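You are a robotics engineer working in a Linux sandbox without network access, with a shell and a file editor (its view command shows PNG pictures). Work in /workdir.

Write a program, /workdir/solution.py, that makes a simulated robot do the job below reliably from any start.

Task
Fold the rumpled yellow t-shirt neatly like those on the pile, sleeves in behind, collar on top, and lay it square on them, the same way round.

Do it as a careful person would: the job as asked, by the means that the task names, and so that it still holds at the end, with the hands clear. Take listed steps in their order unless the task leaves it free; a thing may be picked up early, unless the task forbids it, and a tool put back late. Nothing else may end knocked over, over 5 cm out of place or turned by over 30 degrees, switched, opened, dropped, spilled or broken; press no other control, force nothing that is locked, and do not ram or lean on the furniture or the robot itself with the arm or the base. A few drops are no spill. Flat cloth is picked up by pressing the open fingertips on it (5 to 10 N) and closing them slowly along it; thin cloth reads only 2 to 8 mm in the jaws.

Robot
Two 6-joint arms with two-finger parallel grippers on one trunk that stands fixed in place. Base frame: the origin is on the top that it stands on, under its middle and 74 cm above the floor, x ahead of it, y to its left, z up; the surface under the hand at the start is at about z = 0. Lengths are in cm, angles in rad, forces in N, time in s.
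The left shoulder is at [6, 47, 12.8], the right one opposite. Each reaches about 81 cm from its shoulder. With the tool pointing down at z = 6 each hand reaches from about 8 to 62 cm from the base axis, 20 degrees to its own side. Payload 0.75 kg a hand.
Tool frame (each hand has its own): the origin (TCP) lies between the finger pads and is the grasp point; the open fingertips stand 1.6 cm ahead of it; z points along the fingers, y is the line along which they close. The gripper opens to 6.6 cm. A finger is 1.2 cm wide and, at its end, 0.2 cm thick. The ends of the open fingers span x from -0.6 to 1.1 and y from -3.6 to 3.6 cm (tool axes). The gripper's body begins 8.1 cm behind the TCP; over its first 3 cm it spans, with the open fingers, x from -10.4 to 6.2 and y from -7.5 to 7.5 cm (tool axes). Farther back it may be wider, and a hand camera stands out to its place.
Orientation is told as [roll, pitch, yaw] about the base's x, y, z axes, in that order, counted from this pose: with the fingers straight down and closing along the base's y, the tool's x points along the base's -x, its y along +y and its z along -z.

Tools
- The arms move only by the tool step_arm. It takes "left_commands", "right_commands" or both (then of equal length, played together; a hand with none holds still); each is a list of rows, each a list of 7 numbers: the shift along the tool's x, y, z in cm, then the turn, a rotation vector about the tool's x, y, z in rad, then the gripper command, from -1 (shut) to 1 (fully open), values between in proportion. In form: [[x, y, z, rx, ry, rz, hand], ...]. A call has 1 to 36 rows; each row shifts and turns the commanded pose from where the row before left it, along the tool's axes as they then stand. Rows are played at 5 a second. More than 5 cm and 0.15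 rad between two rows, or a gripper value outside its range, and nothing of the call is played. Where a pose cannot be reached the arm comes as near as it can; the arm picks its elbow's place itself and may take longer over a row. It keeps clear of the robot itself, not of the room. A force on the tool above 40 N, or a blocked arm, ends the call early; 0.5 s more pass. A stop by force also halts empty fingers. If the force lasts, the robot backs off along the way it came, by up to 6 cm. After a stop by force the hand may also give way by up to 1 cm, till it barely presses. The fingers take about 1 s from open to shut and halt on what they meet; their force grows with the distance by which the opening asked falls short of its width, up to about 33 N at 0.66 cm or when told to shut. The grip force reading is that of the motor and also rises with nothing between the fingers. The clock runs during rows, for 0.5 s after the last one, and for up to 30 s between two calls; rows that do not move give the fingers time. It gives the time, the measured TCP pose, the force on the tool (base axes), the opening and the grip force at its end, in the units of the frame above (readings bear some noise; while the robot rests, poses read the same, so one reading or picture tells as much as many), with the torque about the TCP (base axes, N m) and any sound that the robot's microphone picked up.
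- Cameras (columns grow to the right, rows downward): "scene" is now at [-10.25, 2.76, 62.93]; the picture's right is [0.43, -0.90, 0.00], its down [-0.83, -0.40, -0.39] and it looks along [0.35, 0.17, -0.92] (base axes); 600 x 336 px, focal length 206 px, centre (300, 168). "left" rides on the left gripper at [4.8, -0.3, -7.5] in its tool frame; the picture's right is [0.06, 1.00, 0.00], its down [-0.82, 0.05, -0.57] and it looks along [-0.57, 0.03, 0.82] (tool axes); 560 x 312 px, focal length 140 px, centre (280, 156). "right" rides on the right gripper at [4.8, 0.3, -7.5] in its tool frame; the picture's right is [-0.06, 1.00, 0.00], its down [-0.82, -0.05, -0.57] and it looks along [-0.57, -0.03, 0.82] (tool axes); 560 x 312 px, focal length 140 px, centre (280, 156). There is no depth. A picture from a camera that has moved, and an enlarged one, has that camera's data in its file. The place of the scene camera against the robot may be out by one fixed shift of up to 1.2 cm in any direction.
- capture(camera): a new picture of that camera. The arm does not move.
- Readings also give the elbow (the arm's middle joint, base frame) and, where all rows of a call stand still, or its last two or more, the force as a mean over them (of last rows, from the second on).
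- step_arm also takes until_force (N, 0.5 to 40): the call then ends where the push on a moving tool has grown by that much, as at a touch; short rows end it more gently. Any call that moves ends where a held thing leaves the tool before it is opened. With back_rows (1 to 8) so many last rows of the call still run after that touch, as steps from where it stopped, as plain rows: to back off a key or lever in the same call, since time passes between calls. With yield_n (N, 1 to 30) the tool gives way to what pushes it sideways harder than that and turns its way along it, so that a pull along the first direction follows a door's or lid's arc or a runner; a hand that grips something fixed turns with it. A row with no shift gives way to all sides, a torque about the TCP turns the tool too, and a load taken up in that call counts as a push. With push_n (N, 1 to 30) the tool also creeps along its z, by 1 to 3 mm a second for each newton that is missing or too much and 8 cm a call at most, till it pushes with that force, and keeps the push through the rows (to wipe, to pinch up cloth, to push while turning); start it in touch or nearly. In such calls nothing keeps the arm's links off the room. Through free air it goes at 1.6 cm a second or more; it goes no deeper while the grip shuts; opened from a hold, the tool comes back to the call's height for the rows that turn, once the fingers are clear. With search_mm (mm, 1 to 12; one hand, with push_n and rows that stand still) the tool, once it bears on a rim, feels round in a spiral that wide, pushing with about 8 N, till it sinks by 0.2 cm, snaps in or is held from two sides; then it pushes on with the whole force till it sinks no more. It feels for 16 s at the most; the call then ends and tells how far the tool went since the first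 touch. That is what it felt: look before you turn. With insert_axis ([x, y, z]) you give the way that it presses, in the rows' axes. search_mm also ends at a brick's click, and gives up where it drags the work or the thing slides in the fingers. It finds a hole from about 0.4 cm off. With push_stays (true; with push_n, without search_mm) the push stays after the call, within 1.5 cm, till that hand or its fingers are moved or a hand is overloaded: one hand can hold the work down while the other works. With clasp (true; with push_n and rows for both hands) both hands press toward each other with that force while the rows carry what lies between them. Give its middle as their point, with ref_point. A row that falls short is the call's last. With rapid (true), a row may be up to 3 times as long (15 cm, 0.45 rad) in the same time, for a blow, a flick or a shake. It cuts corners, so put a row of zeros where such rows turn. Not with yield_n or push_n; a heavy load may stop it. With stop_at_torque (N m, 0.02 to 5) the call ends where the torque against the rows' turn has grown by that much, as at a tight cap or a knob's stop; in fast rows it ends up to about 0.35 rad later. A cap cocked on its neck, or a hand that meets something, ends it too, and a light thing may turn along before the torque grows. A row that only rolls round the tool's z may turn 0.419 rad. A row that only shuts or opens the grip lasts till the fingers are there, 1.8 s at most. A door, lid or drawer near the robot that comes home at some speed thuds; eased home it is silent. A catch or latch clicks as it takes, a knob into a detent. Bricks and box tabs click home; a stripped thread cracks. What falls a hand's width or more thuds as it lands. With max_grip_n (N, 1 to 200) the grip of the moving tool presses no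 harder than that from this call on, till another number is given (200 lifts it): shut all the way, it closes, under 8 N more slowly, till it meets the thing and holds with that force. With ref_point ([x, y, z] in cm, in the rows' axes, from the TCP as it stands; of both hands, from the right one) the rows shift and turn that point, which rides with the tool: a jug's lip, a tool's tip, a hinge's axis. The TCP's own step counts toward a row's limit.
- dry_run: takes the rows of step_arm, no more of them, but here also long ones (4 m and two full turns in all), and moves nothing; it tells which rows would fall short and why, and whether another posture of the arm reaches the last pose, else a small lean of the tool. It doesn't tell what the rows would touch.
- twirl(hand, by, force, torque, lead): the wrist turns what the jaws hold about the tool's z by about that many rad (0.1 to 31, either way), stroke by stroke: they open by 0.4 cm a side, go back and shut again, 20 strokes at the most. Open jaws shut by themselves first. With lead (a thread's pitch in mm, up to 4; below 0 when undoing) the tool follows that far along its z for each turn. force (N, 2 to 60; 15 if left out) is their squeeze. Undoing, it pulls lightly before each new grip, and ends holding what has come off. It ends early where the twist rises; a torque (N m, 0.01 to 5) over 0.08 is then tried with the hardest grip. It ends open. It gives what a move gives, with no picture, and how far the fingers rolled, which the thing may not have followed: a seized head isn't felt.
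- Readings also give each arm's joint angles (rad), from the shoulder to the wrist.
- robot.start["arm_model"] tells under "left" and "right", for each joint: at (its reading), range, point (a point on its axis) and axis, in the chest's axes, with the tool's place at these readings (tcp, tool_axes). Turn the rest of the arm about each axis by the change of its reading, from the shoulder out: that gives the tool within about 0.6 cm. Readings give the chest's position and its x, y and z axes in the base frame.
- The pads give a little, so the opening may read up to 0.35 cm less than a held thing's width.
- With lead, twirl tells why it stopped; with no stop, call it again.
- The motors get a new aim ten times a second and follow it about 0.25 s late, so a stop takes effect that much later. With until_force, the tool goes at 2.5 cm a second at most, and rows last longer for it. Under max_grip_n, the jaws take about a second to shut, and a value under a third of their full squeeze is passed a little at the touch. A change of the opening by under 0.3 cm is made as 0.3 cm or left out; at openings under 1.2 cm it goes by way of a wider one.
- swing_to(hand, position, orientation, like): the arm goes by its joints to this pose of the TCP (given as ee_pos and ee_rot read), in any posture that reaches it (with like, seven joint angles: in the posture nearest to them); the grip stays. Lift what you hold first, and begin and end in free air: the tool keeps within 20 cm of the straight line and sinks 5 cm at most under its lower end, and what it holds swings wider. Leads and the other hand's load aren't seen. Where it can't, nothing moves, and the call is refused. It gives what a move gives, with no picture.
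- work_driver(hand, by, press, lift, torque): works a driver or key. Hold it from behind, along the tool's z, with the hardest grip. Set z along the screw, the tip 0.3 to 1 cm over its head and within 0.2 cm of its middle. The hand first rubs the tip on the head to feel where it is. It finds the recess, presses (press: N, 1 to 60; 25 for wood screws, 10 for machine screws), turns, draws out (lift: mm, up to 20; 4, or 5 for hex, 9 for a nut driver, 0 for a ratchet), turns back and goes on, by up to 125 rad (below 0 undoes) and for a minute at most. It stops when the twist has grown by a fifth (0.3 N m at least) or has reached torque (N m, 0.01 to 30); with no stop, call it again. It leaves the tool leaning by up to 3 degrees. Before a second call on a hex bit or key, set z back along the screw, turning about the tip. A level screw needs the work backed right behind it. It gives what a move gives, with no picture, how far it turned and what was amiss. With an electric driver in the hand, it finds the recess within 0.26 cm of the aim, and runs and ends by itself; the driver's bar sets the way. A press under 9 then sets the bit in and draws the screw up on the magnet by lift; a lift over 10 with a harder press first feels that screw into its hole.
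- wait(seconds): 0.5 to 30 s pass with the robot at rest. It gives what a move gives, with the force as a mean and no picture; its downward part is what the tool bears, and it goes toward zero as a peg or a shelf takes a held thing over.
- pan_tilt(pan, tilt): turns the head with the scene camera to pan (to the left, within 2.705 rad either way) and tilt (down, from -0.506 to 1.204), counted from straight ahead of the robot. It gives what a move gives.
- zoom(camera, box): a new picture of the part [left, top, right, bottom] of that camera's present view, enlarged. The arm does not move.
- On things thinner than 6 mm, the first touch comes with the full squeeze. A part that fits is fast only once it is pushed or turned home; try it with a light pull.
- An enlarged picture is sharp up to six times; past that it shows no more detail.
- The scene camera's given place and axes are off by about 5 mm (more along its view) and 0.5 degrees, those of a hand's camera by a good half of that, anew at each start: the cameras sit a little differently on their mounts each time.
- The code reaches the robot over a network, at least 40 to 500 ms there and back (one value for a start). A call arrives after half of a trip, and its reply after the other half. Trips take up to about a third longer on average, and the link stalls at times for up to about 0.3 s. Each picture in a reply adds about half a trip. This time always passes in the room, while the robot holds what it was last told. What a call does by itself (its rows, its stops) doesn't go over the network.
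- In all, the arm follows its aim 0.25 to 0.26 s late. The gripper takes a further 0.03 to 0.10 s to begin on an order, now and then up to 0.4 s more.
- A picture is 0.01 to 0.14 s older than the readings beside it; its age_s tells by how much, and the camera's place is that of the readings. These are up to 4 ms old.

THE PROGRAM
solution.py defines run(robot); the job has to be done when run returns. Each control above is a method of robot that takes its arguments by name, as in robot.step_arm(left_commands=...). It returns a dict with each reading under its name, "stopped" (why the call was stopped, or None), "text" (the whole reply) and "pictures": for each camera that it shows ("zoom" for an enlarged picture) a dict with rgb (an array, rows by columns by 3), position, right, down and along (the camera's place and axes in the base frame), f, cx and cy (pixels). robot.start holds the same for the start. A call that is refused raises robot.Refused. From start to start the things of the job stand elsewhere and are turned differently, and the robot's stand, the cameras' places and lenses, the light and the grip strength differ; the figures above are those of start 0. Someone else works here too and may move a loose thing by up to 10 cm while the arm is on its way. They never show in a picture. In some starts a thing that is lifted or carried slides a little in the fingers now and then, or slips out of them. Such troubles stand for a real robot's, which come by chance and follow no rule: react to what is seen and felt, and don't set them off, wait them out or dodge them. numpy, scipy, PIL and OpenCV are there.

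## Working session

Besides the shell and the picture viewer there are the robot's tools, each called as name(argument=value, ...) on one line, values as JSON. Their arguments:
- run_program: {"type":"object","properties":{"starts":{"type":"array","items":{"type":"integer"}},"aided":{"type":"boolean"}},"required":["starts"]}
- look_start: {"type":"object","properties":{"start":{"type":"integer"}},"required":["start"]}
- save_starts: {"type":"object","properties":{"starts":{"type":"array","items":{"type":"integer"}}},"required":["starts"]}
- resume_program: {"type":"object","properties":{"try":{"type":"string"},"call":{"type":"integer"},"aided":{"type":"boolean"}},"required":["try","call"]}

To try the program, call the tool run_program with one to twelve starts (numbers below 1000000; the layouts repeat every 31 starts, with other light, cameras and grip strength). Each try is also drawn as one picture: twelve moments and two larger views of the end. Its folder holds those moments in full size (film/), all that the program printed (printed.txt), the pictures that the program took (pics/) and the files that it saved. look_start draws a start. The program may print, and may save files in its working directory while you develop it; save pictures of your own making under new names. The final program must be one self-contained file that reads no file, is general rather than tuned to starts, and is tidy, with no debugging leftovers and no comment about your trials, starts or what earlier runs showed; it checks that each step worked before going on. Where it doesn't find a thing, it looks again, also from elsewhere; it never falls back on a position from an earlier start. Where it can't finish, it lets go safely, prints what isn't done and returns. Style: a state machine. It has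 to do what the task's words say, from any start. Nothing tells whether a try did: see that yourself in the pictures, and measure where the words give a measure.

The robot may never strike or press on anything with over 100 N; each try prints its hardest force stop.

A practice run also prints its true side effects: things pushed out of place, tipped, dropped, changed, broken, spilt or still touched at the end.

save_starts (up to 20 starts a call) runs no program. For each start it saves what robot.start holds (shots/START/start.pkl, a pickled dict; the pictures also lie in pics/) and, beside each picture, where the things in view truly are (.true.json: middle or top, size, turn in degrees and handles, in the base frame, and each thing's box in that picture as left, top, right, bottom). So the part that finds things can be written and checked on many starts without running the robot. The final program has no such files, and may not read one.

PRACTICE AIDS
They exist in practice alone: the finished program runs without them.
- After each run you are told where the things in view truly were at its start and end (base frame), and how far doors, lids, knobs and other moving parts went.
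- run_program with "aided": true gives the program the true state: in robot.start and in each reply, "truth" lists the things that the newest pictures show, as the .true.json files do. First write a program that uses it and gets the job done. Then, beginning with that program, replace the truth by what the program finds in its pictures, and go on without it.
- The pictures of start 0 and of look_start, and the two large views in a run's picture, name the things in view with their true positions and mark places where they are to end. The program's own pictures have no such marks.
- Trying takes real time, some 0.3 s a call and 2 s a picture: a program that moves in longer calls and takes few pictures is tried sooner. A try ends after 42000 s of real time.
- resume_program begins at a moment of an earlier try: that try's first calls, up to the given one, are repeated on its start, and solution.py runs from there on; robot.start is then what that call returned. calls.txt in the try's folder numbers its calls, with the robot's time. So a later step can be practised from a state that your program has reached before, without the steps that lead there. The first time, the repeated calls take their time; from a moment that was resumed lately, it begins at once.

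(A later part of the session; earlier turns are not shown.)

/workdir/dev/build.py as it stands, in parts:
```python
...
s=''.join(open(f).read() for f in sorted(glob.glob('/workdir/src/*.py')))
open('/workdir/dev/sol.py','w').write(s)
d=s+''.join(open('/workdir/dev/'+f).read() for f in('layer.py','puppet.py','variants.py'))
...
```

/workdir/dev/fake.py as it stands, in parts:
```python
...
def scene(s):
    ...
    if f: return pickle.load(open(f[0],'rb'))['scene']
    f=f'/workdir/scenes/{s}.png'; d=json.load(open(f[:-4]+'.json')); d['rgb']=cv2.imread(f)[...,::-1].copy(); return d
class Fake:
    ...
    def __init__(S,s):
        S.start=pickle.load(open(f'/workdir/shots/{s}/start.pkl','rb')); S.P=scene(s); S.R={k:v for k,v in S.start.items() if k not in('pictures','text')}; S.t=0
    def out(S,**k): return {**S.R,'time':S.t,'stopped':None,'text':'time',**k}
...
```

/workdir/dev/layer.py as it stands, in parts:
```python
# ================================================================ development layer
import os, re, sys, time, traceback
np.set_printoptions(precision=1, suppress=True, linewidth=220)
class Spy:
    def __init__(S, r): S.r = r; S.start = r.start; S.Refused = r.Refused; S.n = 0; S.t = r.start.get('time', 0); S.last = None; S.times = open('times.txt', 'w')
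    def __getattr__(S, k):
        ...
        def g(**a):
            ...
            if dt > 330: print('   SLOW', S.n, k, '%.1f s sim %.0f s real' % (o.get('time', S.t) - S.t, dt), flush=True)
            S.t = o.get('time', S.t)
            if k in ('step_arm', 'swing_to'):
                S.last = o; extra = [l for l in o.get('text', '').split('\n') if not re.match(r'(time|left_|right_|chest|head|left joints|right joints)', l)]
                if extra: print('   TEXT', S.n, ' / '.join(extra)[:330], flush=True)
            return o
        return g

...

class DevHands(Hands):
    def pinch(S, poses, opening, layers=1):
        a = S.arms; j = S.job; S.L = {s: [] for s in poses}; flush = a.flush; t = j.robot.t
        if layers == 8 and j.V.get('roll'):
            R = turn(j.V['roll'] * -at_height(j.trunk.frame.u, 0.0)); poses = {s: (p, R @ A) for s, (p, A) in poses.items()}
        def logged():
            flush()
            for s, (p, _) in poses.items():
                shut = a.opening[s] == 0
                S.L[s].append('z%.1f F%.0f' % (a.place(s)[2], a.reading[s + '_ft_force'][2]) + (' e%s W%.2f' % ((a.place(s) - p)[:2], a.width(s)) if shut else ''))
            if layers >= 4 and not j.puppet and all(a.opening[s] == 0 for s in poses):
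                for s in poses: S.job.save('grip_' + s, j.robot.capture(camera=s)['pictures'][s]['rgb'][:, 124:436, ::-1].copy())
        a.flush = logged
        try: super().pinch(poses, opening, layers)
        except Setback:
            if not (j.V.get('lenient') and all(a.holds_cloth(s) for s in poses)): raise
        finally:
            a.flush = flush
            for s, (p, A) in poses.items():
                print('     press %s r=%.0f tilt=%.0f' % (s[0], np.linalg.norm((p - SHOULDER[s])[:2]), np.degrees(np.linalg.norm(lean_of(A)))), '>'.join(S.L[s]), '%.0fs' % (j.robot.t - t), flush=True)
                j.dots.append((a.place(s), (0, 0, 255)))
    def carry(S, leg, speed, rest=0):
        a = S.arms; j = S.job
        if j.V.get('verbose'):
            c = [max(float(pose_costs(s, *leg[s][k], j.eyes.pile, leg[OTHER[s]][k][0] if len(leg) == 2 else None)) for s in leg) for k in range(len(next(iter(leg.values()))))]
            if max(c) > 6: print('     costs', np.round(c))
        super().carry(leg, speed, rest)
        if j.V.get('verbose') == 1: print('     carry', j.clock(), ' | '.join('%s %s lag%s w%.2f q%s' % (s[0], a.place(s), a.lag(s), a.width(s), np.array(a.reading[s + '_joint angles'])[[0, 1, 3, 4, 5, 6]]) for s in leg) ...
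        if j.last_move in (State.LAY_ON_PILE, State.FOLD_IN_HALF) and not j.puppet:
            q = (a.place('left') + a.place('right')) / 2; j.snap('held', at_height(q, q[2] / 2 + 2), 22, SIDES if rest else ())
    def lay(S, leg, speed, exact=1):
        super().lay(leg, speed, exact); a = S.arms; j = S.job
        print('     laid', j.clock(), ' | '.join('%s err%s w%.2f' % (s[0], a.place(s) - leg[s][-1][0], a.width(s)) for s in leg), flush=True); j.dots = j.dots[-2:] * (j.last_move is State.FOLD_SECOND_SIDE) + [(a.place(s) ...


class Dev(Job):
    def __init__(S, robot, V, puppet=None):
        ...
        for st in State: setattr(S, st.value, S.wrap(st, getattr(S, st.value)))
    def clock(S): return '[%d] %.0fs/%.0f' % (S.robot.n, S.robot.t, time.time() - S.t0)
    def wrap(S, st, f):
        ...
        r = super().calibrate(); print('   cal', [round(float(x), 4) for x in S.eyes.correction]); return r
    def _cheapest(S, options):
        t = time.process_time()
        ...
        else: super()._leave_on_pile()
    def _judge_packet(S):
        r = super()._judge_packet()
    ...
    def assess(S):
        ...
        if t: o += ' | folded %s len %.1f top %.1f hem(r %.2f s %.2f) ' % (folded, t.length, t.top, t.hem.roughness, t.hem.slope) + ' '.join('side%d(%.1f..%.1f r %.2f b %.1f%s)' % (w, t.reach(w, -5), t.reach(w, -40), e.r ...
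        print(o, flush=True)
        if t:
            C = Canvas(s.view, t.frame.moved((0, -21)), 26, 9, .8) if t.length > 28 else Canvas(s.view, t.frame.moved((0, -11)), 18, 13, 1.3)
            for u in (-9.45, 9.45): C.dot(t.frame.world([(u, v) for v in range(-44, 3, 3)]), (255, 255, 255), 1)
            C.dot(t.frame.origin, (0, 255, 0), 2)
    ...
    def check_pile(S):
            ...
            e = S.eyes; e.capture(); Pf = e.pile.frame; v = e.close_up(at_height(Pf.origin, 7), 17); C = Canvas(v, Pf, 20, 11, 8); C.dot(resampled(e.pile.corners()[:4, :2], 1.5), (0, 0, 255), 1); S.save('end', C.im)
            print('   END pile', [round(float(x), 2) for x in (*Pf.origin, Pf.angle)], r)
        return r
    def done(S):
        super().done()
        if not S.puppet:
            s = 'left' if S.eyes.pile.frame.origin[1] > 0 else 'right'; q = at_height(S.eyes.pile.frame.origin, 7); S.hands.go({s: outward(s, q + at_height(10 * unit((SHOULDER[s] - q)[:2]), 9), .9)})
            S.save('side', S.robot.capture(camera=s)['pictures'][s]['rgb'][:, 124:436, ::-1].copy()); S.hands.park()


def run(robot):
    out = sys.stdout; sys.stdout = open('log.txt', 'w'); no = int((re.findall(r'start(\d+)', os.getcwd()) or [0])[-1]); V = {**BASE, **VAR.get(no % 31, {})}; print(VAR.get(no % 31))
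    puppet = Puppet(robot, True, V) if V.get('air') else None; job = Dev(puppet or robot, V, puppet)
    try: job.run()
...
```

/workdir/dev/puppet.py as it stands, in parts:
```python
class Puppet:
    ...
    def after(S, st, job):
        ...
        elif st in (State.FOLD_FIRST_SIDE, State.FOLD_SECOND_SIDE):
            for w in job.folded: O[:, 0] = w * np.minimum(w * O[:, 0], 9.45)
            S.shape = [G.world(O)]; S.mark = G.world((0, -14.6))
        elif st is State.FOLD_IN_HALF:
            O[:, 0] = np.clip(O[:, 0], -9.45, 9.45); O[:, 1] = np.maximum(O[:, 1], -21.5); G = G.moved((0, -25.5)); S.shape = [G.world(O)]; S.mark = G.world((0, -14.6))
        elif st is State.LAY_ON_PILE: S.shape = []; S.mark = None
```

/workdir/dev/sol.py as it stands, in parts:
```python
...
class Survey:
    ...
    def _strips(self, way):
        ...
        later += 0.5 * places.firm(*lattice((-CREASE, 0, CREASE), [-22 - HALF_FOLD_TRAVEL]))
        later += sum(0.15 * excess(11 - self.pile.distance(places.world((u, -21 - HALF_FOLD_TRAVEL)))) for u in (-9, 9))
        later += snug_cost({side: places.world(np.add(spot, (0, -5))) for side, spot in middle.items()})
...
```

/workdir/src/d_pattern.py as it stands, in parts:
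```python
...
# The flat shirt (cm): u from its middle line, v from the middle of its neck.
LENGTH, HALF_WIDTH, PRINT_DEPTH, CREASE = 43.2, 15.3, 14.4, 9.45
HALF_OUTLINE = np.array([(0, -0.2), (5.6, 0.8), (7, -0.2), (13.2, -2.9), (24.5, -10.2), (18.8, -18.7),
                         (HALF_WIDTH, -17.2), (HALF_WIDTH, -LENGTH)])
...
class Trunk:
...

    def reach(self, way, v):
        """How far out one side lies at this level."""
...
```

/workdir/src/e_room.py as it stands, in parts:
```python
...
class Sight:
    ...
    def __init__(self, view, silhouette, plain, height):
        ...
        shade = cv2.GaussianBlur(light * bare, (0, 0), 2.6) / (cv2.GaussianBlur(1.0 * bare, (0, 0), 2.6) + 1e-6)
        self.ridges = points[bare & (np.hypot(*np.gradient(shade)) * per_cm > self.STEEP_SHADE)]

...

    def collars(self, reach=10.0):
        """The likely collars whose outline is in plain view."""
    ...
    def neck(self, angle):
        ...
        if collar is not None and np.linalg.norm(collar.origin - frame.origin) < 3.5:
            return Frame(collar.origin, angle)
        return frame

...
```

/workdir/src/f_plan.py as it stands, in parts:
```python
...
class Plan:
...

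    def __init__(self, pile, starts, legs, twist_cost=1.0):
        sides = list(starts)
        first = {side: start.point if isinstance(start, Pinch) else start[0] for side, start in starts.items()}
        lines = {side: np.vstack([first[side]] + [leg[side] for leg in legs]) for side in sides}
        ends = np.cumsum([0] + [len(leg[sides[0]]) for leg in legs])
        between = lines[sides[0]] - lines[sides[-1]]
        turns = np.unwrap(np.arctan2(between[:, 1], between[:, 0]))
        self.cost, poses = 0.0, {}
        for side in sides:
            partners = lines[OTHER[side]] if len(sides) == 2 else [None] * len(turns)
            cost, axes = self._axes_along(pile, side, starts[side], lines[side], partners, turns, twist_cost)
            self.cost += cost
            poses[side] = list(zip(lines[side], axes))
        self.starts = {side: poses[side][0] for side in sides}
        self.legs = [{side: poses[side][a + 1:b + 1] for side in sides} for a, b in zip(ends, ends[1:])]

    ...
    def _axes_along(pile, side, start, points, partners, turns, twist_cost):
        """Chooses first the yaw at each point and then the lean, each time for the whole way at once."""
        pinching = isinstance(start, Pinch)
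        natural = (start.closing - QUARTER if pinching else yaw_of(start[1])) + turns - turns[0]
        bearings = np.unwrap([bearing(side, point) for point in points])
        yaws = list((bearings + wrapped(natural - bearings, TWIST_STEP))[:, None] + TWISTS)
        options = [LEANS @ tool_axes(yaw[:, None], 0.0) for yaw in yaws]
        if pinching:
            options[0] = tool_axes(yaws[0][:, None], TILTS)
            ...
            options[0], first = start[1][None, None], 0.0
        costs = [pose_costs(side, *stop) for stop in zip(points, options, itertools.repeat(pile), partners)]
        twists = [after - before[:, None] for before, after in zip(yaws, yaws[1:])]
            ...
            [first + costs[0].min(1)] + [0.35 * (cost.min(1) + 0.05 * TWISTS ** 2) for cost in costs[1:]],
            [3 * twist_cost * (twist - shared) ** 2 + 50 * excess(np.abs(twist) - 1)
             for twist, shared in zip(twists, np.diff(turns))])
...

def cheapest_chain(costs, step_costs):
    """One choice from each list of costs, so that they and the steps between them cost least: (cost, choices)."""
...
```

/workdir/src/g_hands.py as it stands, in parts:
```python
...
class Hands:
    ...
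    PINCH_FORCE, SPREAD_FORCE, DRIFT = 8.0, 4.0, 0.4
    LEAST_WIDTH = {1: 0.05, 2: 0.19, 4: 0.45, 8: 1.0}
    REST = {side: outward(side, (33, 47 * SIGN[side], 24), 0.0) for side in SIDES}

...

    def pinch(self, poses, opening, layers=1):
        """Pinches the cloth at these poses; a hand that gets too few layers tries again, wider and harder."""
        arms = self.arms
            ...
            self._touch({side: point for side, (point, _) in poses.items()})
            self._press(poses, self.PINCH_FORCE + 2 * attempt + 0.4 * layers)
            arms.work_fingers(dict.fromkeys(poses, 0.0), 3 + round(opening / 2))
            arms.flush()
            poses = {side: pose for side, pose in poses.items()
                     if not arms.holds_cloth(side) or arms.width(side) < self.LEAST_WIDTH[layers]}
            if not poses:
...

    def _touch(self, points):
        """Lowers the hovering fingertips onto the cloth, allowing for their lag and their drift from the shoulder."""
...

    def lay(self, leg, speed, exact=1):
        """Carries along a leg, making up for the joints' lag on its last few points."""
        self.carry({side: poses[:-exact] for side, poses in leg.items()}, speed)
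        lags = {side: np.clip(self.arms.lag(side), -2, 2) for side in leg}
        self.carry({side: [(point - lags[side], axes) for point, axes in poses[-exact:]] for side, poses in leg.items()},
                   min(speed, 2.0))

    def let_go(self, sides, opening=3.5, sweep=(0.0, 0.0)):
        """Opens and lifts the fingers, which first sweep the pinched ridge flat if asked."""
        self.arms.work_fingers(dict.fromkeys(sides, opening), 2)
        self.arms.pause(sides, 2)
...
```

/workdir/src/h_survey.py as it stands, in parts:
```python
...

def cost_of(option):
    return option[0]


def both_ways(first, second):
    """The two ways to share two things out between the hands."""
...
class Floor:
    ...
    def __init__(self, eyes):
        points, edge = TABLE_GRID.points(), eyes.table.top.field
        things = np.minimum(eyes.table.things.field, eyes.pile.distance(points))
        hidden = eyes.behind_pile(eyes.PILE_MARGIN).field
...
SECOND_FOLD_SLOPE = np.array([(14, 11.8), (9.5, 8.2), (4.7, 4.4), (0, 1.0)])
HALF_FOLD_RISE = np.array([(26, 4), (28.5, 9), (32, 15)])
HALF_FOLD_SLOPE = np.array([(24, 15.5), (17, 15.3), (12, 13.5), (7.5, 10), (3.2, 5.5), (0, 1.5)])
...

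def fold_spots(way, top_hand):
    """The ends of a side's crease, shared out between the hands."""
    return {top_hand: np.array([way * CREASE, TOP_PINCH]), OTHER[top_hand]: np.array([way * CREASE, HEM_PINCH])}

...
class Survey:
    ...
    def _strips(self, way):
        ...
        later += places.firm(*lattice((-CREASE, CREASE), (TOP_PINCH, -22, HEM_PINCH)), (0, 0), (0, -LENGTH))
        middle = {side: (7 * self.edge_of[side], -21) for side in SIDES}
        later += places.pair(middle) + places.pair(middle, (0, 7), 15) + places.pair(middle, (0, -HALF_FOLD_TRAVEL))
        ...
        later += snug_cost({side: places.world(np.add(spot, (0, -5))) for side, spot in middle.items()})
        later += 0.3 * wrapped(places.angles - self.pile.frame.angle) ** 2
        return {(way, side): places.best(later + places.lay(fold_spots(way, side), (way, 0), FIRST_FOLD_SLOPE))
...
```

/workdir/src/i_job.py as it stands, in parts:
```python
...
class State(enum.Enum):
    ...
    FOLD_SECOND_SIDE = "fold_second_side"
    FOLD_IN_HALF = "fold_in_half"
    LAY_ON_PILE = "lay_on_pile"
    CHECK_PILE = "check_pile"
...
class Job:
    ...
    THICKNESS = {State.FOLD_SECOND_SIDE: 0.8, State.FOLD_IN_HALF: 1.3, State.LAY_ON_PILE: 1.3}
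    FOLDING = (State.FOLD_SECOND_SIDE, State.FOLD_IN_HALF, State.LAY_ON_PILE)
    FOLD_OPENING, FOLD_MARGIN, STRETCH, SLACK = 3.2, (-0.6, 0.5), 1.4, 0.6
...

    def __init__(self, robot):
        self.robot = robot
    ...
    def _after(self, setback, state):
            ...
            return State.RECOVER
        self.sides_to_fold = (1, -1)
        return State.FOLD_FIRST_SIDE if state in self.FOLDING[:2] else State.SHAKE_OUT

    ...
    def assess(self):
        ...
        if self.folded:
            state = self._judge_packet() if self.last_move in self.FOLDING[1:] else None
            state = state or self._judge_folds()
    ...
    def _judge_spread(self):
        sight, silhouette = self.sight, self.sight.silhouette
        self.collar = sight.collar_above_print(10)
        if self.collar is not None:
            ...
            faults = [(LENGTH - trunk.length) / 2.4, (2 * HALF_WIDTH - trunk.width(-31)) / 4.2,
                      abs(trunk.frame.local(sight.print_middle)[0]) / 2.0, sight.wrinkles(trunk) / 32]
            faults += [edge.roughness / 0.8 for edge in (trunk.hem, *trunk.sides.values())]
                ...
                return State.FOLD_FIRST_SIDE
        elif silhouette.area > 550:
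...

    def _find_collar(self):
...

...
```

```bash
cd /workdir && cat > /tmp/e1.py <<'EOF'
import sys; sys.path.insert(0,'/workdir/dev')
from ed import *
# ---- pattern
sub('src/d_pattern.py','LENGTH, HALF_WIDTH, PRINT_DEPTH, CREASE = 43.2, 15.3, 14.4, 9.45\n',
'LENGTH, HALF_WIDTH, PRINT_DEPTH = 43.2, 15.3, 14.4\nCREASE, HEM_CREASE = 9.0, 7.8\n')
sub('src/d_pattern.py','''    def reach(self, way, v):''','''    def edge_at(self, way, v):
        """The outermost point of one side within a finger's width of this level."""
        return np.array([way * (way * self.outline[farthest(self.outline, 0, way, v + np.linspace(-1, 1, 5)), 0]).max(), v])

    def reach(self, way, v):''')
# ---- sight
between('src/e_room.py','        self.ridges = points','    def collars(','''        slopes = np.stack(np.gradient(shade), -1) * per_cm
        steep = bare & (np.linalg.norm(slopes, axis=-1) > self.STEEP_SHADE)
        self.ridges, self.slopes = points[steep], slopes[steep]

    def area_of(self, points, frame, middle, half_size):
        """The area that those of some points of the silhouette's grid cover which lie in a rectangle of a frame."""
        inside = box_distance(frame.local(points) - middle, half_size) < 0
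        return float(inside.sum()) / self.silhouette.grid.per_cm ** 2

    def wrinkles(self, trunk):
        """The area of the ridges across a trunk, short of its seams and rounded edges; those along it hang out."""
        left, right = (min(trunk.reach(way, -trunk.length / 2) - 2, 12) for way in (-1, 1))
        return self.area_of(self.ridges[np.abs(self.slopes @ trunk.frame.v) > self.STEEP_SHADE], trunk.frame,
                            ((right - left) / 2, -2 - trunk.length / 2), ((right + left) / 2, trunk.length / 2 - 5))

''')
sub('src/e_room.py','''            return Frame(collar.origin, angle)
''','''            return frame.moved(frame.local(collar.origin) * (0.6, 1))
''')
# ---- plan
between('src/f_plan.py','    def __init__(self, pile, starts, legs, twist_cost=1.0):','        """Chooses first the yaw','''    def __init__(self, pile, starts, legs, twist_cost=1.0):
        self.pile, self.twist_cost, sides = pile, twist_cost, list(starts)
        first = {side: start.point if isinstance(start, Pinch) else start[0] for side, start in starts.items()}
        lines = {side: np.vstack([first[side]] + [leg[side] for leg in legs]) for side in sides}
        ends = np.cumsum([0] + [len(leg[sides[0]]) for leg in legs])
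        self.cost, poses = 0.0, {}
        for side in sides:
            cost, axes = self._axes_along(side, starts[side], lines[side], lines.get(OTHER[side]))
            self.cost += cost
            poses[side] = list(zip(lines[side], axes))
        self.starts = {side: poses[side][0] for side in sides}
        self.legs = [{side: poses[side][a + 1:b + 1] for side in sides} for a, b in zip(ends, ends[1:])]

    def _axes_along(self, side, start, points, partners):
''')
sub('src/f_plan.py','''        pinching = isinstance(start, Pinch)
        natural''','''        pinching = isinstance(start, Pinch)
        if partners is None:
            partners, turns = [None] * len(points), np.zeros(len(points))
        else:
            turns = np.unwrap([heading(between) for between in partners - points])
        natural''')
sub('src/f_plan.py','itertools.repeat(pile)','itertools.repeat(self.pile)')
sub('src/f_plan.py','[3 * twist_cost * (twist','[3 * self.twist_cost * (twist')
sub('src/f_plan.py','''def cheapest_chain(''','''class EdgePlan(Plan):
    """Poses for two hands that hold folded cloth by its creases, each with one finger under it.

    A tool is rolled about its crease, pitched about the line between the hands as the cloth comes
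    to hang, and swivelled a little about the vertical if need be. edge_of tells for each hand
    whether it holds the shirt's right crease (1) or its left one (-1).
    """

    ROLL, PITCH, SWIVEL = np.radians(np.mgrid[28:119:15, -45:91:15, -30:31:15].reshape(3, -1))

    def __init__(self, pile, starts, legs, edge_of):
        self.edge_of = edge_of
        super().__init__(pile, starts, legs)

    def _axes_along(self, side, start, points, partners):
        grips = (turn(np.outer(self.SWIVEL, UP)) @ turn(np.outer(self.PITCH, (-self.edge_of[side], 0, 0)))
                 @ turn(np.outer(self.ROLL, (0, -1, 0))))
        hanging = np.clip((points[:, 2] - points[-1, 2]) / 15, 0, 1)
        strains = [(6 - 5 * share) * (self.PITCH - 0.8 * share) ** 2 + (3 - 2 * share) * (self.ROLL - 0.8 - 0.4 * share) ** 2
                   + 6 * self.SWIVEL ** 2 for share in hanging]
        chains = []
        for upright in tool_axes(np.array([QUARTER, -QUARTER]), 0.0):
            options = [turn(heading(between) * UP) @ grips @ upright for between in partners - points]
            costs = [0.35 * (pose_costs(side, point, option, self.pile, partner) + strain)
                     for point, option, partner, strain in zip(points, options, partners, strains)]
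            if isinstance(start, Pinch):
                costs[0] = 3 * costs[0] + 1000 * (self.ROLL > self.ROLL.min()) + 8 * self.PITCH ** 2 + 10 * self.SWIVEL ** 2
            else:
                options[0], costs[0] = start[1][None], np.zeros(1)
            steps = [3 - before.reshape(-1, 9) @ after.reshape(-1, 9).T for before, after in zip(options, options[1:])]
            total, chosen = cheapest_chain(costs, [3 * step + 20 * excess(step - 1) for step in steps])
            chains.append((total, [option[index] for option, index in zip(options, chosen)]))
        return min(chains, key=cost_of)


def cost_of(option):
    return option[0]


def cheapest_chain(''')
sub('src/h_survey.py','''def cost_of(option):
    return option[0]


''','')
# ---- hands
sub('src/g_hands.py','''    LEAST_WIDTH = {1: 0.05, 2: 0.19, 4: 0.45, 8: 1.0}
''','''    SCOOP_FORCE, SCOOP_OPENING, SCOOP_GAP, SCOOP_SLIDE, SCOOP_DEPTH = 5.0, 5.0, 1.5, 4.0, 2.3
    LAYER = 0.078
''')
sub('src/g_hands.py','''    def pinch(self, poses, opening, layers=1):
        """Pinches the cloth at these poses; a hand that gets too few layers tries again, wider and harder."""''','''    def _short_of(self, poses, width):
        return {side: pose for side, pose in poses.items() if not self.arms.holds_cloth(side) or self.arms.width(side) < width}

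    def pinch(self, poses, opening, ridges=1):
        """Pinches so many layers up into a ridge; a hand that gets too few tries again, wider and harder."""''')
sub('src/g_hands.py','2 * attempt + 0.4 * layers)','2 * attempt + 0.4 * ridges)')
between('src/g_hands.py','''            poses = {side: pose for side, pose in poses.items()
                     if not''','    def _touch(','''            poses = self._short_of(poses, (1.8 * ridges - 1.15) * self.LAYER)
            if not poses:
                return
        raise Setback("the fingers did not catch the cloth")

    @staticmethod
    def _fingers(axes):
        """For a tool that is rolled over a crease: the way from its lower finger to the upper one, and into the cloth."""
        upwards = np.sign(axes[2, 1]) * axes[:, 1]
        return upwards, unit(at_height(upwards + axes[:, 2], 0.0))

    def scoop(self, poses, layers):
        """Slides the lower fingers in under the creases of folded cloth, up to these poses, and shuts the upper ones on it."""
        arms, opening = self.arms, self.SCOOP_OPENING
        inwards = {side: unit(at_height(poses[OTHER[side]][0] - poses[side][0], 0.0)) for side in SIDES}
        half_gaps = {side: opening / 2 * self._fingers(axes)[0] for side, (_, axes) in poses.items()}
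        poses = {side: (at_height(point, 0.0) - (self.SCOOP_DEPTH + self.SCOOP_GAP) * inwards[side] + 1.06 * half_gaps[side], axes)
                 for side, (point, axes) in poses.items()}
        self.go({side: (point + self.HOVER_HEIGHT * UP, axes) for side, (point, axes) in poses.items()},
                dict.fromkeys(poses, opening))
        for attempt in range(2):
            if attempt:
                self.slide_out(poses)
                arms.move({side: [(point + self.HOVER_HEIGHT * UP, axes)] for side, (point, axes) in poses.items()},
                          2.0, dict.fromkeys(poses, opening))
            self._touch({side: point for side, (point, _) in poses.items()})
            self._press(poses, self.SCOOP_FORCE + 2 * attempt)
            arms.queue({side: [(arms.aim[side][0] + (1 + attempt) * inwards[side], None)] for side in poses}, 1.01)
            arms.work_fingers(dict.fromkeys(poses, 0.0), 7,
                              {side: self.SCOOP_SLIDE * inwards[side] - half_gaps[side] for side in poses})
            arms.pause(poses, 1)
            arms.flush()
            poses = self._short_of(poses, (layers - 1) * self.LAYER)
            if not poses:
                return
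        raise Setback("the fingers did not get under the cloth")

    def slide_out(self, sides):
        """Opens the upper fingers and draws the lower ones out from under the creases."""
        ways = {side: self._fingers(self.arms.aim[side][1]) for side in sides}
        self.arms.work_fingers(dict.fromkeys(sides, 1.6), 2, {side: 0.5 * upwards for side, (upwards, _) in ways.items()})
        self.arms.pause(sides, 1)
        self.arms.work_fingers(dict.fromkeys(sides, 4.0), 4,
                               {side: 1.4 * upwards - 4.3 * inwards for side, (upwards, inwards) in ways.items()})
        self._lift_off(sides)

''')
between('src/g_hands.py','    def lay(self, leg','    def let_go(','''    def lay(self, leg, speed, exact=1):
        """Carries along a leg, making up for the joints' lag on so many of its last points."""
        count = len(leg["left"])
        self.carry({side: poses[:-exact] for side, poses in leg.items()}, speed)
        for first in range(count - exact, count, 3):
            lags = {side: np.clip(self.arms.lag(side), -2, 2) for side in leg}
            self.carry({side: [(point - lags[side], axes) for point, axes in poses[first:first + 3]]
                        for side, poses in leg.items()}, speed if first + 3 < count else min(speed, 2.0))

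''')
# ---- survey
sub('src/h_survey.py','''        things = np.minimum(eyes.table.things.field''','''        self.things = things = np.minimum(eyes.table.things.field''')
between('src/h_survey.py','HALF_FOLD_RISE =','def fold_spots','''GRIP_LEVEL, HALF_FOLD_TRAVEL = -4.2, 7.8
PLEAT_SLOPE = np.array([(-3.2, 43), (-3.2, 41.6), (-3, 40.2), (-0.5, 38.6), (3.2, 36.3), (8.5, 31), (14, 25.5), (16.8, 21.5),
                        (16, 17.5), (12, 14.3), (8, 10.7), (4.2, 7), (1.5, 4.2), (0, 2.3)])
HALF_FOLD_RISE = np.array([(-7.8, 4), (-7.8, 14), (-7.8, 25), (-7.8, 35.5)])
HALF_FOLD_SLOPE = np.vstack([[(-2, 35.5), (3.2, 35.5)], PLEAT_SLOPE[5:]])
PACKET_SLOPE = np.array([(17.5, 21), (17.5, 19), (17, 15.8), (12.5, 14), (7.5, 10.5), (3.2, 6.5), (0.7, 3.8), (0, 2.2)])


''')
sub('src/h_survey.py','OTHER[top_hand]: np.array([way * CREASE, HEM_PINCH])}','OTHER[top_hand]: np.array([way * HEM_CREASE, HEM_PINCH])}')
between('src/h_survey.py','        middle = {side: (7 *','        later += 0.3 * wrapped','''        grips = {side: np.array([(CREASE + 2) * self.edge_of[side], GRIP_LEVEL]) for side in SIDES}
        later += places.pair(grips) + places.pair(grips, (0, -6), 38) + 0.5 * places.pair(grips, (0, -24), 21)
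        later += snug_cost({side: places.world(spot + (0, -4)) for side, spot in grips.items()})
        later += sum(0.15 * excess(13 - sampled(self.floor.things, places.world(spot)))
                     for spot in lattice((-CREASE, CREASE), (GRIP_LEVEL, GRIP_LEVEL - 9)))
''')
# ---- job
sub('src/i_job.py','''    FOLD_IN_HALF = "fold_in_half"
''','''    FOLD_ONTO_PILE = "fold_onto_pile"
    FOLD_IN_HALF = "fold_in_half"
''')
between('src/i_job.py','    FOLDING = (','    def __init__(self, robot):','''    FOLDING = (State.FOLD_SECOND_SIDE, State.FOLD_ONTO_PILE, State.FOLD_IN_HALF, State.LAY_ON_PILE)
    FOLD_OPENING, FOLD_MARGIN, STRETCH, SLACK = 3.2, (-0.6, 0.6), 1.4, 0.6
    RELEASE, SWEEP = 1.5, 3.0
    NECK_ON_PILE, SPREAD, DIRECT = 10.3, 0.4, True

''')
sub('src/i_job.py','''        self.sides_to_fold = (1, -1)
        return State.FOLD_FIRST_SIDE if state in self.FOLDING[:2] else State.SHAKE_OUT''','''        if state is State.FOLD_ONTO_PILE:
            return State.FOLD_IN_HALF
        self.sides_to_fold = (1, -1)
        return State.FOLD_FIRST_SIDE if state in self.FOLDING[:3] else State.SHAKE_OUT''')
sub('src/i_job.py','if self.last_move in self.FOLDING[1:] else None','if self.last_move in self.FOLDING[2:] else None')
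sub('src/i_job.py','sight.wrinkles(trunk) / 32]','sight.wrinkles(trunk) / 25]')
sub('src/i_job.py','''        sight, silhouette = self.sight, self.sight.silhouette
        self.collar = sight.collar_above_print(10)''','''        sight, silhouette, former = self.sight, self.sight.silhouette, self.collar
        self.collar = sight.collar_above_print(10)''')
sub('src/i_job.py','''silhouette.area > 550:
            self.collar = self._find_collar()''','''silhouette.area > 750:
            self.collar = self._find_collar(former)''')
between('src/i_job.py','    def _find_collar(','    def _judge_folds(','''    def _find_collar(self, former):
        """The collar of a shirt whose print does not show; a poorer likeness will do where the last move should have left it."""
        expected = [] if former is None else [former.origin]
        if self.last_move is State.SHAKE_OUT:
            expected += [self.laid_in.world(DIAGONAL.local((0, 0)) * (way, 1)) for way in (1, -1)]
        for error, collar in self.sight.collars():
            if error < (0.42 if any(np.linalg.norm(collar.origin - spot) < 8 for spot in expected) else 0.26):
                return collar
        return None

''')
between('src/i_job.py','        faults = {way: max(abs(trunk.reach(way, -5)','        self.refolds += 1','''        faults = {way: max(abs(trunk.reach(way, -5) - CREASE) / 2.1, abs(trunk.reach(way, -40) - HEM_CREASE) / 2.6,
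                           trunk.sides[way].bulge / 1.3) for way in self.folded}
        worst = max(faults.values())
        if not open_sides:
            worst = max(worst, abs(trunk.width(-5) - 2 * CREASE) / 2.1, (trunk.width(-40) - trunk.width(-5)) / 1.5,
                        abs(trunk.reach(1, -5) - trunk.reach(-1, -5)) / 3.8)
        if worst < 1 + 0.2 * self.refolds:
            return State.FOLD_SECOND_SIDE if open_sides else State.FOLD_ONTO_PILE if self.DIRECT else State.FOLD_IN_HALF
''')
sub('src/i_job.py','''    def _cheapest(self, options):''','''    def _cheapest(self, options, kind=Plan):''')
sub('src/i_job.py','plan = Plan(self.eyes.pile, *arguments)','plan = kind(self.eyes.pile, *arguments)')
sub('src/i_job.py','''        self.last_move, self.lays = State.SHAKE_OUT, 0
''','''        self.last_move, self.lays, self.collar = State.SHAKE_OUT, 0, None
''')
sub('src/i_job.py','''        """Hangs the shirt from its shoulders and lays it down face up."""
        face_up = self.sight.area_of(self.sight.print, self.collar, (0, -14), (8, 9)) > 2
''','''        """Hangs the shirt from its shoulders and lays it down face up; a shaken-out one may cover its own print."""
        face_up = self.last_move is State.SHAKE_OUT or self.sight.area_of(self.sight.print, self.collar, (0, -14), (8, 9)) > 2
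''')
sub('src/i_job.py','''    def fold_first_side(self):''','''    def _hem_crease(self, way):
        """How far out a side is to be creased at the hem, so that a pleat in the cloth cannot widen the strip."""
        return HEM_CREASE - np.clip(HALF_WIDTH - self.trunk.reach(way, -40), 0, 2)

    def fold_first_side(self):''')
sub('src/i_job.py','self._crease_ends(way, CREASE + self.FOLD_MARGIN[0], CREASE + self.FOLD_MARGIN[0])','self._crease_ends(way, CREASE + self.FOLD_MARGIN[0], self._hem_crease(way) + self.FOLD_MARGIN[0])')
sub('src/i_job.py','self.FOLD_OPENING, layers=2)','self.FOLD_OPENING, ridges=2)',2)
between('src/i_job.py','        top = (3 * CREASE - trunk','        plan, = self._cheapest(options)','''        top = (3 * CREASE - trunk.reach(first, -5)) / 2
        ends = self._crease_ends(way, top + self.FOLD_MARGIN[1], self._hem_crease(way) + self.FOLD_MARGIN[1])
        shifts = [np.array([-way * self.SLACK, end * 0.4 * self.STRETCH]) for end in (1, -1)]
        widths = [max(trunk.reach(first, spot[1]) + abs(spot[0]) - 0.5, least) for spot, least in zip(ends, (18, 15))]
        options = []
        for spots, shift, width in zip(both_ways(*ends), both_ways(*shifts), both_ways(*widths)):
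            points = {side: frame.world(spot) for side, spot in spots.items()}
            pinches = {side: Pinch(point, frame.angle + QUARTER, strictness=8) for side, point in points.items()}
            legs = [{side: lay_points(frame.world(spots[side] + shift[side]), way * frame.u, profile * width[side] / 19)
                     for side in SIDES} for profile in (SECOND_FOLD_RISE, SECOND_FOLD_SLOPE)]
            options.append((pair_cost(points), (pinches, legs, 3.0)))
''')
between('src/i_job.py','    def _edge_spots(','    def check_pile(','''    def _crease_grips(self, level):
        """Where the hands are to hold the two creases at this level, and how far each is then from their middle."""
        frame = self.trunk.frame
        spots = {side: self.trunk.edge_at(way, level) - (way * Hands.SCOOP_DEPTH, 0) for side, way in self.survey.edge_of.items()}
        grips = {side: Pinch(frame.world(spot), frame.angle + QUARTER) for side, spot in spots.items()}
        return grips, abs(spots["left"][0] - spots["right"][0]) / 2 + self.SPREAD

    def _abreast(self, frame, half_span, profile):
        """The ways on which the hands, to either side of a frame's middle line, follow a profile to its origin."""
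        return {side: lay_points(frame.world((way * half_span, 0)), frame.v, profile) for side, way in self.survey.edge_of.items()}

    def _between(self, grips):
        return Frame(sum(grip.point[:2] for grip in grips.values()) / 2, self.trunk.frame.angle)

    def fold_in_half(self):
        """Lifts the strip by its shoulders and lays it down to and fro, first its lower half and then the upper one."""
        grips, half_span = self._crease_grips(GRIP_LEVEL)
        end = self._between(grips).moved((0, -HALF_FOLD_TRAVEL))
        legs = [self._abreast(end, half_span, profile) for profile in (HALF_FOLD_RISE, HALF_FOLD_SLOPE)]
        plan, = self._cheapest([(0, (grips, legs, self.survey.edge_of))], EdgePlan)
        self.hands.scoop(plan.starts, 4)
        self.last_move, self.laid_in = State.FOLD_IN_HALF, self.trunk.frame
        self.hands.carry(plan.legs[0], 3.0, rest=2)
        self.hands.lay(plan.legs[1], 2.6, exact=len(HALF_FOLD_SLOPE) - 1)
        self.hands.slide_out(SIDES)
        return State.ASSESS

    def fold_onto_pile(self):
        """Lifts the strip by its shoulders and lays it to and fro on the pile, first its lower half and then the upper one."""
        return self._take_to_pile(State.FOLD_ONTO_PILE, GRIP_LEVEL, 4, PLEAT_SLOPE, self.NECK_ON_PILE + 0.4)

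    def lay_on_pile(self):
        """Lifts the folded shirt by its shoulders and the hem under them and lays it on the pile."""
        neck = (self.trunk.length - self.trunk.top) / 2 + 0.3
        return self._take_to_pile(State.LAY_ON_PILE, GRIP_LEVEL - 0.8, 8, PACKET_SLOPE, neck)

    def _take_to_pile(self, move, level, layers, profile, neck):
        """Scoops up the shirt at a level, lifts it clear and lays it on the pile along a profile, its neck so far up."""
        grips, half_span = self._crease_grips(level)
        height = profile[0, 1] + 0.6 * Pile.HEIGHT

        def legs_from(points):
            lay = self._abreast(self.eyes.pile.frame.moved((0, neck + level)), half_span, profile + (0, Pile.HEIGHT))
            return [lift_points(points, {side: way[0] for side, way in lay.items()}, 4), {side: way[1:] for side, way in lay.items()}]

        options = []
        for drift in (0.0, 0.25, 0.5):
            heights = np.linspace(4, height, 2 + int(height / 12))
            rise = self._abreast(self._between(grips), half_span, np.stack([drift * heights ** 2 / height, heights], -1))
            options.append((0, (grips, [rise, *legs_from({side: way[-1] for side, way in rise.items()})], self.survey.edge_of)))
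        plan, = self._cheapest(options, EdgePlan)
        self.hands.scoop(plan.starts, layers)
        self.last_move, self.laid_in = move, self.trunk.frame
        self.hands.carry(plan.legs[0], 3.0, rest=2)
        planned_for = self.eyes.pile
        self.eyes.capture()
        self.eyes.find_pile(0.35)
        if self.eyes.pile.shift_from(planned_for) > 2.0:
            legs = legs_from({side: self.arms.aim[side][0] for side in SIDES})
            plan, = self._cheapest([(0, (dict(self.arms.aim), legs, self.survey.edge_of))], EdgePlan)
        else:
            self.eyes.pile = planned_for
        self.hands.carry(plan.legs[-2], 2.6, rest=5)
        self.hands.lay(plan.legs[-1], 2.6, exact=len(profile) - 2)
        self.hands.slide_out(SIDES)
        return State.CHECK_PILE

''')
EOF
python /tmp/e1.py && python dev/build.py && python -c "
import sys; sys.path.insert(0,'dev'); import sol"
```

```text
(no output)
```

```bash
cd /workdir && cat > /tmp/e2.py <<'EOF'
import sys; sys.path.insert(0,'/workdir/dev')
from ed import *
sub('dev/layer.py','import os, re, sys, time, traceback','import json, os, re, sys, time, traceback')
sub('dev/layer.py',"""            S.t = o.get('time', S.t)
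""","""            S.t = o.get('time', S.t)
            if k in ('capture', 'zoom') and o.get('truth'):
                S.truth = [t for t in o['truth'] if t.get('name') == 'yellow t-shirt']
                with open('truth.txt', 'a') as f: f.write('%d %s\\n' % (S.n, json.dumps([t for t in o['truth'] if 't-shirt' in t.get('name', '')])))
""")
sub('dev/layer.py',"S.last = None;","S.last = None; S.truth = None;")
between('dev/layer.py','class DevHands(Hands):','class Dev(Job):','''class DevHands(Hands):
    def logged(S, f, poses, thick, *args):
        a = S.arms; j = S.job; S.L = {s: [] for s in poses}; flush = a.flush; t = j.robot.t
        def logged():
            flush()
            for s, (p, _) in poses.items():
                shut = a.opening[s] == 0
                S.L[s].append('z%.1f F%.0f' % (a.place(s)[2], a.reading[s + '_ft_force'][2]) + (' e%s W%.2f' % ((a.place(s) - p)[:2], a.width(s)) if shut else ''))
            if thick and not j.puppet and all(a.opening[s] == 0 for s in poses): j.snap('grip', (a.place('left') + a.place('right')) / 2, 20, SIDES)
        a.flush = logged
        try: f(poses, *args)
        except Setback:
            if not (j.V.get('lenient') and all(a.holds_cloth(s) for s in poses)): raise
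        finally:
            a.flush = flush
            for s, (p, A) in poses.items():
                print('     press %s r=%.0f tilt=%.0f' % (s[0], np.linalg.norm((p - SHOULDER[s])[:2]), np.degrees(np.linalg.norm(lean_of(A)))), '>'.join(S.L[s]), '%.0fs' % (j.robot.t - t), flush=True)
                j.dots.append((a.place(s), (0, 0, 255)))
    def pinch(S, poses, opening, ridges=1): S.logged(super().pinch, poses, False, opening, ridges)
    def scoop(S, poses, layers): S.logged(super().scoop, poses, True, layers)
    def carry(S, leg, speed, rest=0):
        a = S.arms; j = S.job; late = j.last_move in Job.FOLDING[1:]
        if j.V.get('verbose'):
            c = [max(float(pose_costs(s, *leg[s][k], j.eyes.pile, leg[OTHER[s]][k][0] if len(leg) == 2 else None)) for s in leg) for k in range(len(next(iter(leg.values()))))]
            if max(c) > 6: print('     costs', np.round(c))
        super().carry(leg, speed, rest)
        if j.V.get('verbose') == 1: print('     carry', j.clock(), ' | '.join('%s %s lag%s w%.2f q%s' % (s[0], a.place(s), a.lag(s), a.width(s), np.array(a.reading[s + '_joint angles'])[[0, 1, 3, 4, 5, 6]]) for s in leg))
        if late and not j.puppet:
            q = (a.place('left') + a.place('right')) / 2; j.snap('held', at_height(q, q[2] / 2 + 2), max(22, q[2] * .7), SIDES if rest else ())
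            j.truth(j.laid_in if j.last_move is State.FOLD_IN_HALF else j.eyes.pile.frame, q)
    def lay(S, leg, speed, exact=1):
        super().lay(leg, speed, exact); a = S.arms; j = S.job
        print('     laid', j.clock(), ' | '.join('%s err%s w%.2f' % (s[0], a.place(s) - leg[s][-1][0], a.width(s)) for s in leg), flush=True); j.dots = j.dots[-2:] * (j.last_move is State.FOLD_SECOND_SIDE) + [(a.place(s), (255, 0, 0)) for s in leg]


''')
sub('dev/layer.py','''    def clock(S):''','''    def truth(S, F, hands=None):
        L = lambda p: '(%.1f %.1f %.1f)' % (*F.local(p), p[2])
        for t in S.robot.truth or []: print('       truth', '' if hands is None else 'hands' + L(hands), 'neck', L(t['neck']) if 'neck' in t else '', 'own', ' '.join(map(L, t.get('own_corners', []))), 'top', t.get('top_z'), 'open', t.get('lies_open'), '' if hands is not None else 'corners ' + ' '.join(map(L, t.get('corners', []))), flush=True)
    def clock(S):''')
between('dev/layer.py','    def _cheapest(S, options):','    def _judge_packet(S):','''    def _cheapest(S, options, kind=Plan):
        t = time.process_time()
        try: best = super()._cheapest(options, kind)
        except OutOfReach:
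            print('   no plan', [(round(float(o[0]), 1), round(kind(S.eyes.pile, *o[1]).cost, 1)) for o in options]); raise
        S.plan = p = best[0]
        def tell(s, k):
            (q, R), (o, _) = ([p.starts[x], *(l[x][-1] for l in p.legs)][k] for x in (s, OTHER[s] if kind is EdgePlan else s))
            if kind is Plan: return round(math.degrees(yaw_of(R))), round(math.degrees(np.linalg.norm(lean_of(R))))
            D = unit(o - q); return tuple(round(float(x), 1) for x in (R[:, 2] @ D, R[:, 2] @ np.cross(D, UP) * S.survey.edge_of[s], R[2, 2]))
        print('   plan', [round(float(o[0]), 1) for o in options], round(p.cost, 1), [(x.world((0, -21)).round().tolist(), round(math.degrees(x.angle))) if isinstance(x, Frame) else x for x in best[1:]],
              {s[0]: [tell(s, k) for k in range(len(p.legs) + 1)] for s in p.starts}, '%.1fs' % (time.process_time() - t), flush=True)
        if S.puppet: S.puppet.planned(S, best)
        return best
''')
sub('dev/layer.py',"        print(o, flush=True)\n","        print(o, flush=True)\n        if t: S.truth(t.frame)\n")
sub('dev/layer.py',"for u in (-9.45, 9.45)","for u in (-9, 9)")
sub('dev/layer.py',"""            print('   END pile',""","""            S.truth(Pf); print('   END pile',""")
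between('dev/layer.py',"    def done(S):","\n\ndef run(robot):",'''    def done(S):
        super().done()
        if not S.puppet:
            with contextlib.suppress(Setback, S.robot.Refused):
                s = 'left' if S.eyes.pile.frame.origin[1] > 0 else 'right'; q = at_height(S.eyes.pile.frame.origin, 7); S.hands.go({s: outward(s, q + at_height(14 * unit((SHOULDER[s] - q)[:2]), 9), .9)})
                S.save('side', S.robot.capture(camera=s)['pictures'][s]['rgb'][:, 124:436, ::-1].copy()); S.hands.park()
''')
sub('dev/puppet.py',"O[:, 0] = w * np.minimum(w * O[:, 0], 9.45)","O[:, 0] = w * np.minimum(w * O[:, 0], 9.0 + O[:, 1] / 33)")
sub('dev/puppet.py',"np.clip(O[:, 0], -9.45, 9.45); O[:, 1] = np.maximum(O[:, 1], -21.5); G = G.moved((0, -25.5))","np.clip(O[:, 0], -9.2, 9.2); O[:, 1] = np.maximum(O[:, 1], -21.5); G = G.moved((0, -8))")
sub('dev/puppet.py',"elif st is State.LAY_ON_PILE:","elif st in (State.LAY_ON_PILE, State.FOLD_ONTO_PILE):")
sub('dev/fake.py',"""    f=f'/workdir/scenes/{s}.png'; d=json.load(open(f[:-4]+'.json')); d['rgb']=cv2.imread(f)[...,::-1].copy(); return d""",
"""    f=sorted(glob.glob(sorted(glob.glob(f'/workdir/runs/01[2-9]_start{s}'))[-1]+'/pics/*_scene.png')); f=[x for x in f if int(x.split('/')[-1][:3])>=9][0]
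    d=json.load(open(f[:-4]+'.json')); d['rgb']=cv2.imread(f)[...,::-1].copy(); return d""")
sub('dev/fake.py',"S.start=pickle.load(open(f'/workdir/shots/{s}/start.pkl','rb'))","S.start=pickle.load(open((glob.glob(f'/workdir/shots/{s}/start.pkl')+['/workdir/shots/25/start.pkl'])[0],'rb'))")
EOF
python /tmp/e2.py && python dev/build.py && ls shots && time python dev/fake.py 25,30 "dict(TIME_LIMIT=400,verbose=2)" 2>&1 | grep -v 'press\|laid' | cut -c1-330
```

```text
0
1
10
11
12
13
14
15
16
17
18
19
2
20
21
22
23
24
25
26
27
28
29
3
30
4
5
6
7
8
9
===== 25
[0] 0s/0 CALIBRATE
Traceback (most recent call last):
  File "/workdir/dev/fake.py", line 37, in <module>
    V={**D.BASE,'verbose':0,**eval(sys.argv[2] if len(sys.argv)>2 else '{}')}; p=D.Puppet(Fake(int(s)),False,V); j=D.Dev(p,V,p); print('=====',s); j.run()
                                                                                                                                                   ~~~~~^^
  File "/workdir/dev/devsol.py", line 1411, in run
    state = getattr(self, state.value)()
  File "/workdir/dev/devsol.py", line 1916, in g
    try: r = f()
             ~^^
  File "/workdir/dev/devsol.py", line 1931, in calibrate
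    if S.puppet: S.eyes.turn_head(); S.hands.go(Hands.REST, dict.fromkeys(SIDES, 0.0)); S.eyes.calibrated = True; return State.ASSESS
                 ~~~~~~~~~~~~~~~~^^
  File "/workdir/dev/devsol.py", line 743, in turn_head
    self.robot.pan_tilt(pan=pan, tilt=tilt)
    ~~~~~~~~~~~~~~~~~~~^^^^^^^^^^^^^^^^^^^^
  File "/workdir/dev/devsol.py", line 1837, in g
    t = time.time(); o = f(**a); S.n += 1; dt = time.time() - t
                         ^
UnboundLocalError: cannot access local variable 'f' where it is not associated with a value
real	0m0.347s
user	0m0.473s
sys	0m0.041s
```

```bash
cd /workdir && sed -i "s/with open('truth.txt', 'a') as f: f.write/with open('truth.txt', 'a') as fh: fh.write/" dev/layer.py && python dev/build.py && time python dev/fake.py 25,30 "dict(TIME_LIMIT=400,verbose=2)" 2>&1 | grep -v 'press\|laid' | cut -c1-330
```

```text
===== 25
[0] 0s/0 CALIBRATE
   pile [ 23.8 -22. ] 23 strips {'1l': (7.1, [30.0, 8.0], 30), '1r': (22.9, [33.0, 15.0], -98), '-1l': (13.5, [31.0, 17.0], 7), '-1r': (13.4, [33.0, 15.0], -53)}
[4] 1s/0 look area 352 print 0 collar 0.33 hems [51.1]
[4] 1s/1 SHAKE_OUT
   plan [9.4, 17.1] 0.3 ['left', ([34.0, 17.0], 38)] {'l': [(-56, 10), (-56, 72), (-56, 12)]} 0.1s
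   plan [9.2, 20.6] 0.4 [([37.0, 6.0], 158)] {'l': [(-56, 12), (-26, 48), (-26, 12)], 'r': [(33, 5), (63, 24), (63, 12)]} 0.2s
[34] 48s/2 look area 1072 print 62 collar 0.14 hems [15.9, 18.6] | folded () len 33.3 top 2.0 hem(r 7.86 s -0.28) side-1(26.5..0.3 r 0.06 b 0.1) side1(32.5..-3.4 r 1.50 b 1.7) print [ -3.  -11.9] wr 0
[34] 48s/2 LAY_BY_SHOULDERS
   plan [107.1, 8.9] 0.8 [([31.0, 12.0], 7)] {'r': [(82, 30), (74, 48), (74, 36)], 'l': [(-49, 15), (-58, 24), (-58, 12)]} 0.2s
[52] 79s/2 look area 1470 print 62 collar 0.15 hems [0.1, 17.1] | folded () len 43.4 top 0.7 hem(r 0.04 s 0.00) side-1(15.5..15.4 r 0.02 b 0.0) side1(15.5..15.4 r 0.04 b 0.1) print [  0.  -14.8] wr 0
[52] 79s/3 FOLD_FIRST_SIDE
   plan [7.2, 24.5, 15.6, 96.3] 2.2 [1, ([30.0, 8.0], 30)] {'l': [(8, 25), (30, 12), (30, 12)], 'r': [(8, 5), (30, 84), (30, 12)]} 0.2s
[69] 108s/3 look area 1105 print 63 | folded (1,) len 43.5 top 0.7 hem(r 0.03 s 0.01) side-1(15.5..15.3 r 0.02 b 0.0) side1(8.9..8.0 r 0.04 b 0.1) print [  0.1 -14.8] wr 0
[69] 108s/3 FOLD_SECOND_SIDE
   plan [2.0, 73.5] 0.8 [] {'l': [(30, 0), (26, 24), (30, 0)], 'r': [(30, 10), (26, 12), (30, 12)]} 0.1s
[85] 133s/3 look area 731 print 62 | folded (1, -1) len 43.3 top 0.7 hem(r 0.03 s -0.00) side-1(8.9..7.9 r 0.03 b 0.1) side1(8.8..7.8 r 0.03 b 0.0) print [ -0.  -14.7] wr 0
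[85] 133s/3 FOLD_ONTO_PILE
   plan [0.0, 0.0, 0.0] 18.8 [] {'l': [(0.5, -0.0, -0.9), (0.8, 0.3, -0.5), (1.0, 0.0, -0.0), (0.7, 0.2, -0.7)], 'r': [(0.3, 0.5, -0.8), (0.8, 0.4, -0.4), (0.8, 0.4, -0.4), (0.7, 0.2, -0.7)]} 0.7s
   find_pile err 0.24 shift 0.0
[105] 168s/4 CHECK_PILE
[106] 171s/4 DONE
The shirt lies folded on the pile.
===== 30
[0] 0s/0 CALIBRATE
   pile [ 19.8 -19.2] -29 strips {'1l': (41.6, [36.0, 10.0], 30), '1r': (23.7, [35.0, 17.0], -98), '-1l': (13.6, [31.0, 17.0], 7), '-1r': (7.6, [31.0, 15.0], -53)}
[4] 1s/0 look area 363 print 0 collar 0.31 hems [48.9, 53.6]
[4] 1s/1 SHAKE_OUT
   plan [18.3, 17.0] 0.6 ['right', ([39.0, -7.0], -30)] {'r': [(99, 5), (79, 84), (69, 24)]} 0.1s
   plan [12.0, 25.3] 0.3 [([20.0, 8.0], 22)] {'r': [(69, 24), (30, 12), (30, 12)], 'l': [(-41, 0), (-79, 0), (-79, 0)]} 0.2s
[34] 48s/2 look area 1077 print 62 collar 0.14 hems [15.3, 18.8] | folded () len 33.8 top 2.0 hem(r 7.94 s -0.30) side-1(26.5..0.3 r 0.07 b 0.1) side1(32.3..-3.1 r 1.41 b 2.0) print [ -3.  -11.8] wr 0
[34] 48s/2 LAY_BY_SHOULDERS
   plan [11.8, 20.7] 2.1 [([31.0, 14.0], 165)] {'l': [(-53, 15), (-89, 72), (-89, 12)], 'r': [(6, 5), (-1, 84), (-1, 12)]} 0.2s
[51] 78s/2 look area 1466 print 62 collar 0.12 hems [0.1, 11.9] | folded () len 43.5 top 0.7 hem(r 0.05 s -0.00) side-1(15.2..15.5 r 0.04 b 0.1) side1(15.4..15.4 r 0.04 b 0.1) print [  0.1 -14.8] wr 0
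[51] 78s/2 FOLD_FIRST_SIDE
   plan [91.2, 44.3, 14.5, 8.5] 4.5 [-1, ([31.0, 15.0], -53)] {'r': [(-25, 20), (117, 12), (117, 36)], 'l': [(175, 20), (-43, 24), (-43, 0)]} 0.2s
[70] 112s/3 look area 1098 print 62 | folded (-1,) len 43.5 top 0.7 hem(r 0.02 s -0.00) side-1(9.0..8.1 r 0.05 b 0.1) side1(15.3..15.3 r 0.03 b 0.0) print [ -0.1 -14.8] wr 0
[70] 112s/3 FOLD_SECOND_SIDE
   plan [34.3, 0.0] 0.8 [] {'l': [(-52, 0), (-49, 0), (-52, 0)], 'r': [(128, 0), (131, 48), (128, 12)]} 0.1s
[86] 136s/3 look area 730 print 62 | folded (-1, 1) len 43.2 top 0.7 hem(r 0.02 s -0.00) side-1(8.9..7.8 r 0.04 b 0.1) side1(8.9..7.9 r 0.03 b 0.1) print [  0.  -14.7] wr 0
[86] 136s/3 FOLD_ONTO_PILE
   plan [0.0, 0.0, 0.0] 32.7 [] {'l': [(0.5, 0.2, -0.9), (0.7, 0.5, -0.5), (0.8, 0.5, 0.2), (0.7, 0.2, -0.7)], 'r': [(0.5, 0.2, -0.9), (1.0, -0.2, -0.0), (0.5, 0.6, -0.6), (0.5, -0.0, -0.9)]} 0.7s
   find_pile err 0.28 shift 0.0
     costs [ 1.  1.  0. 11.]
[107] 173s/4 CHECK_PILE
[108] 176s/4 DONE
The shirt lies folded on the pile.
real	0m8.216s
user	0m9.059s
sys	0m0.385s
```

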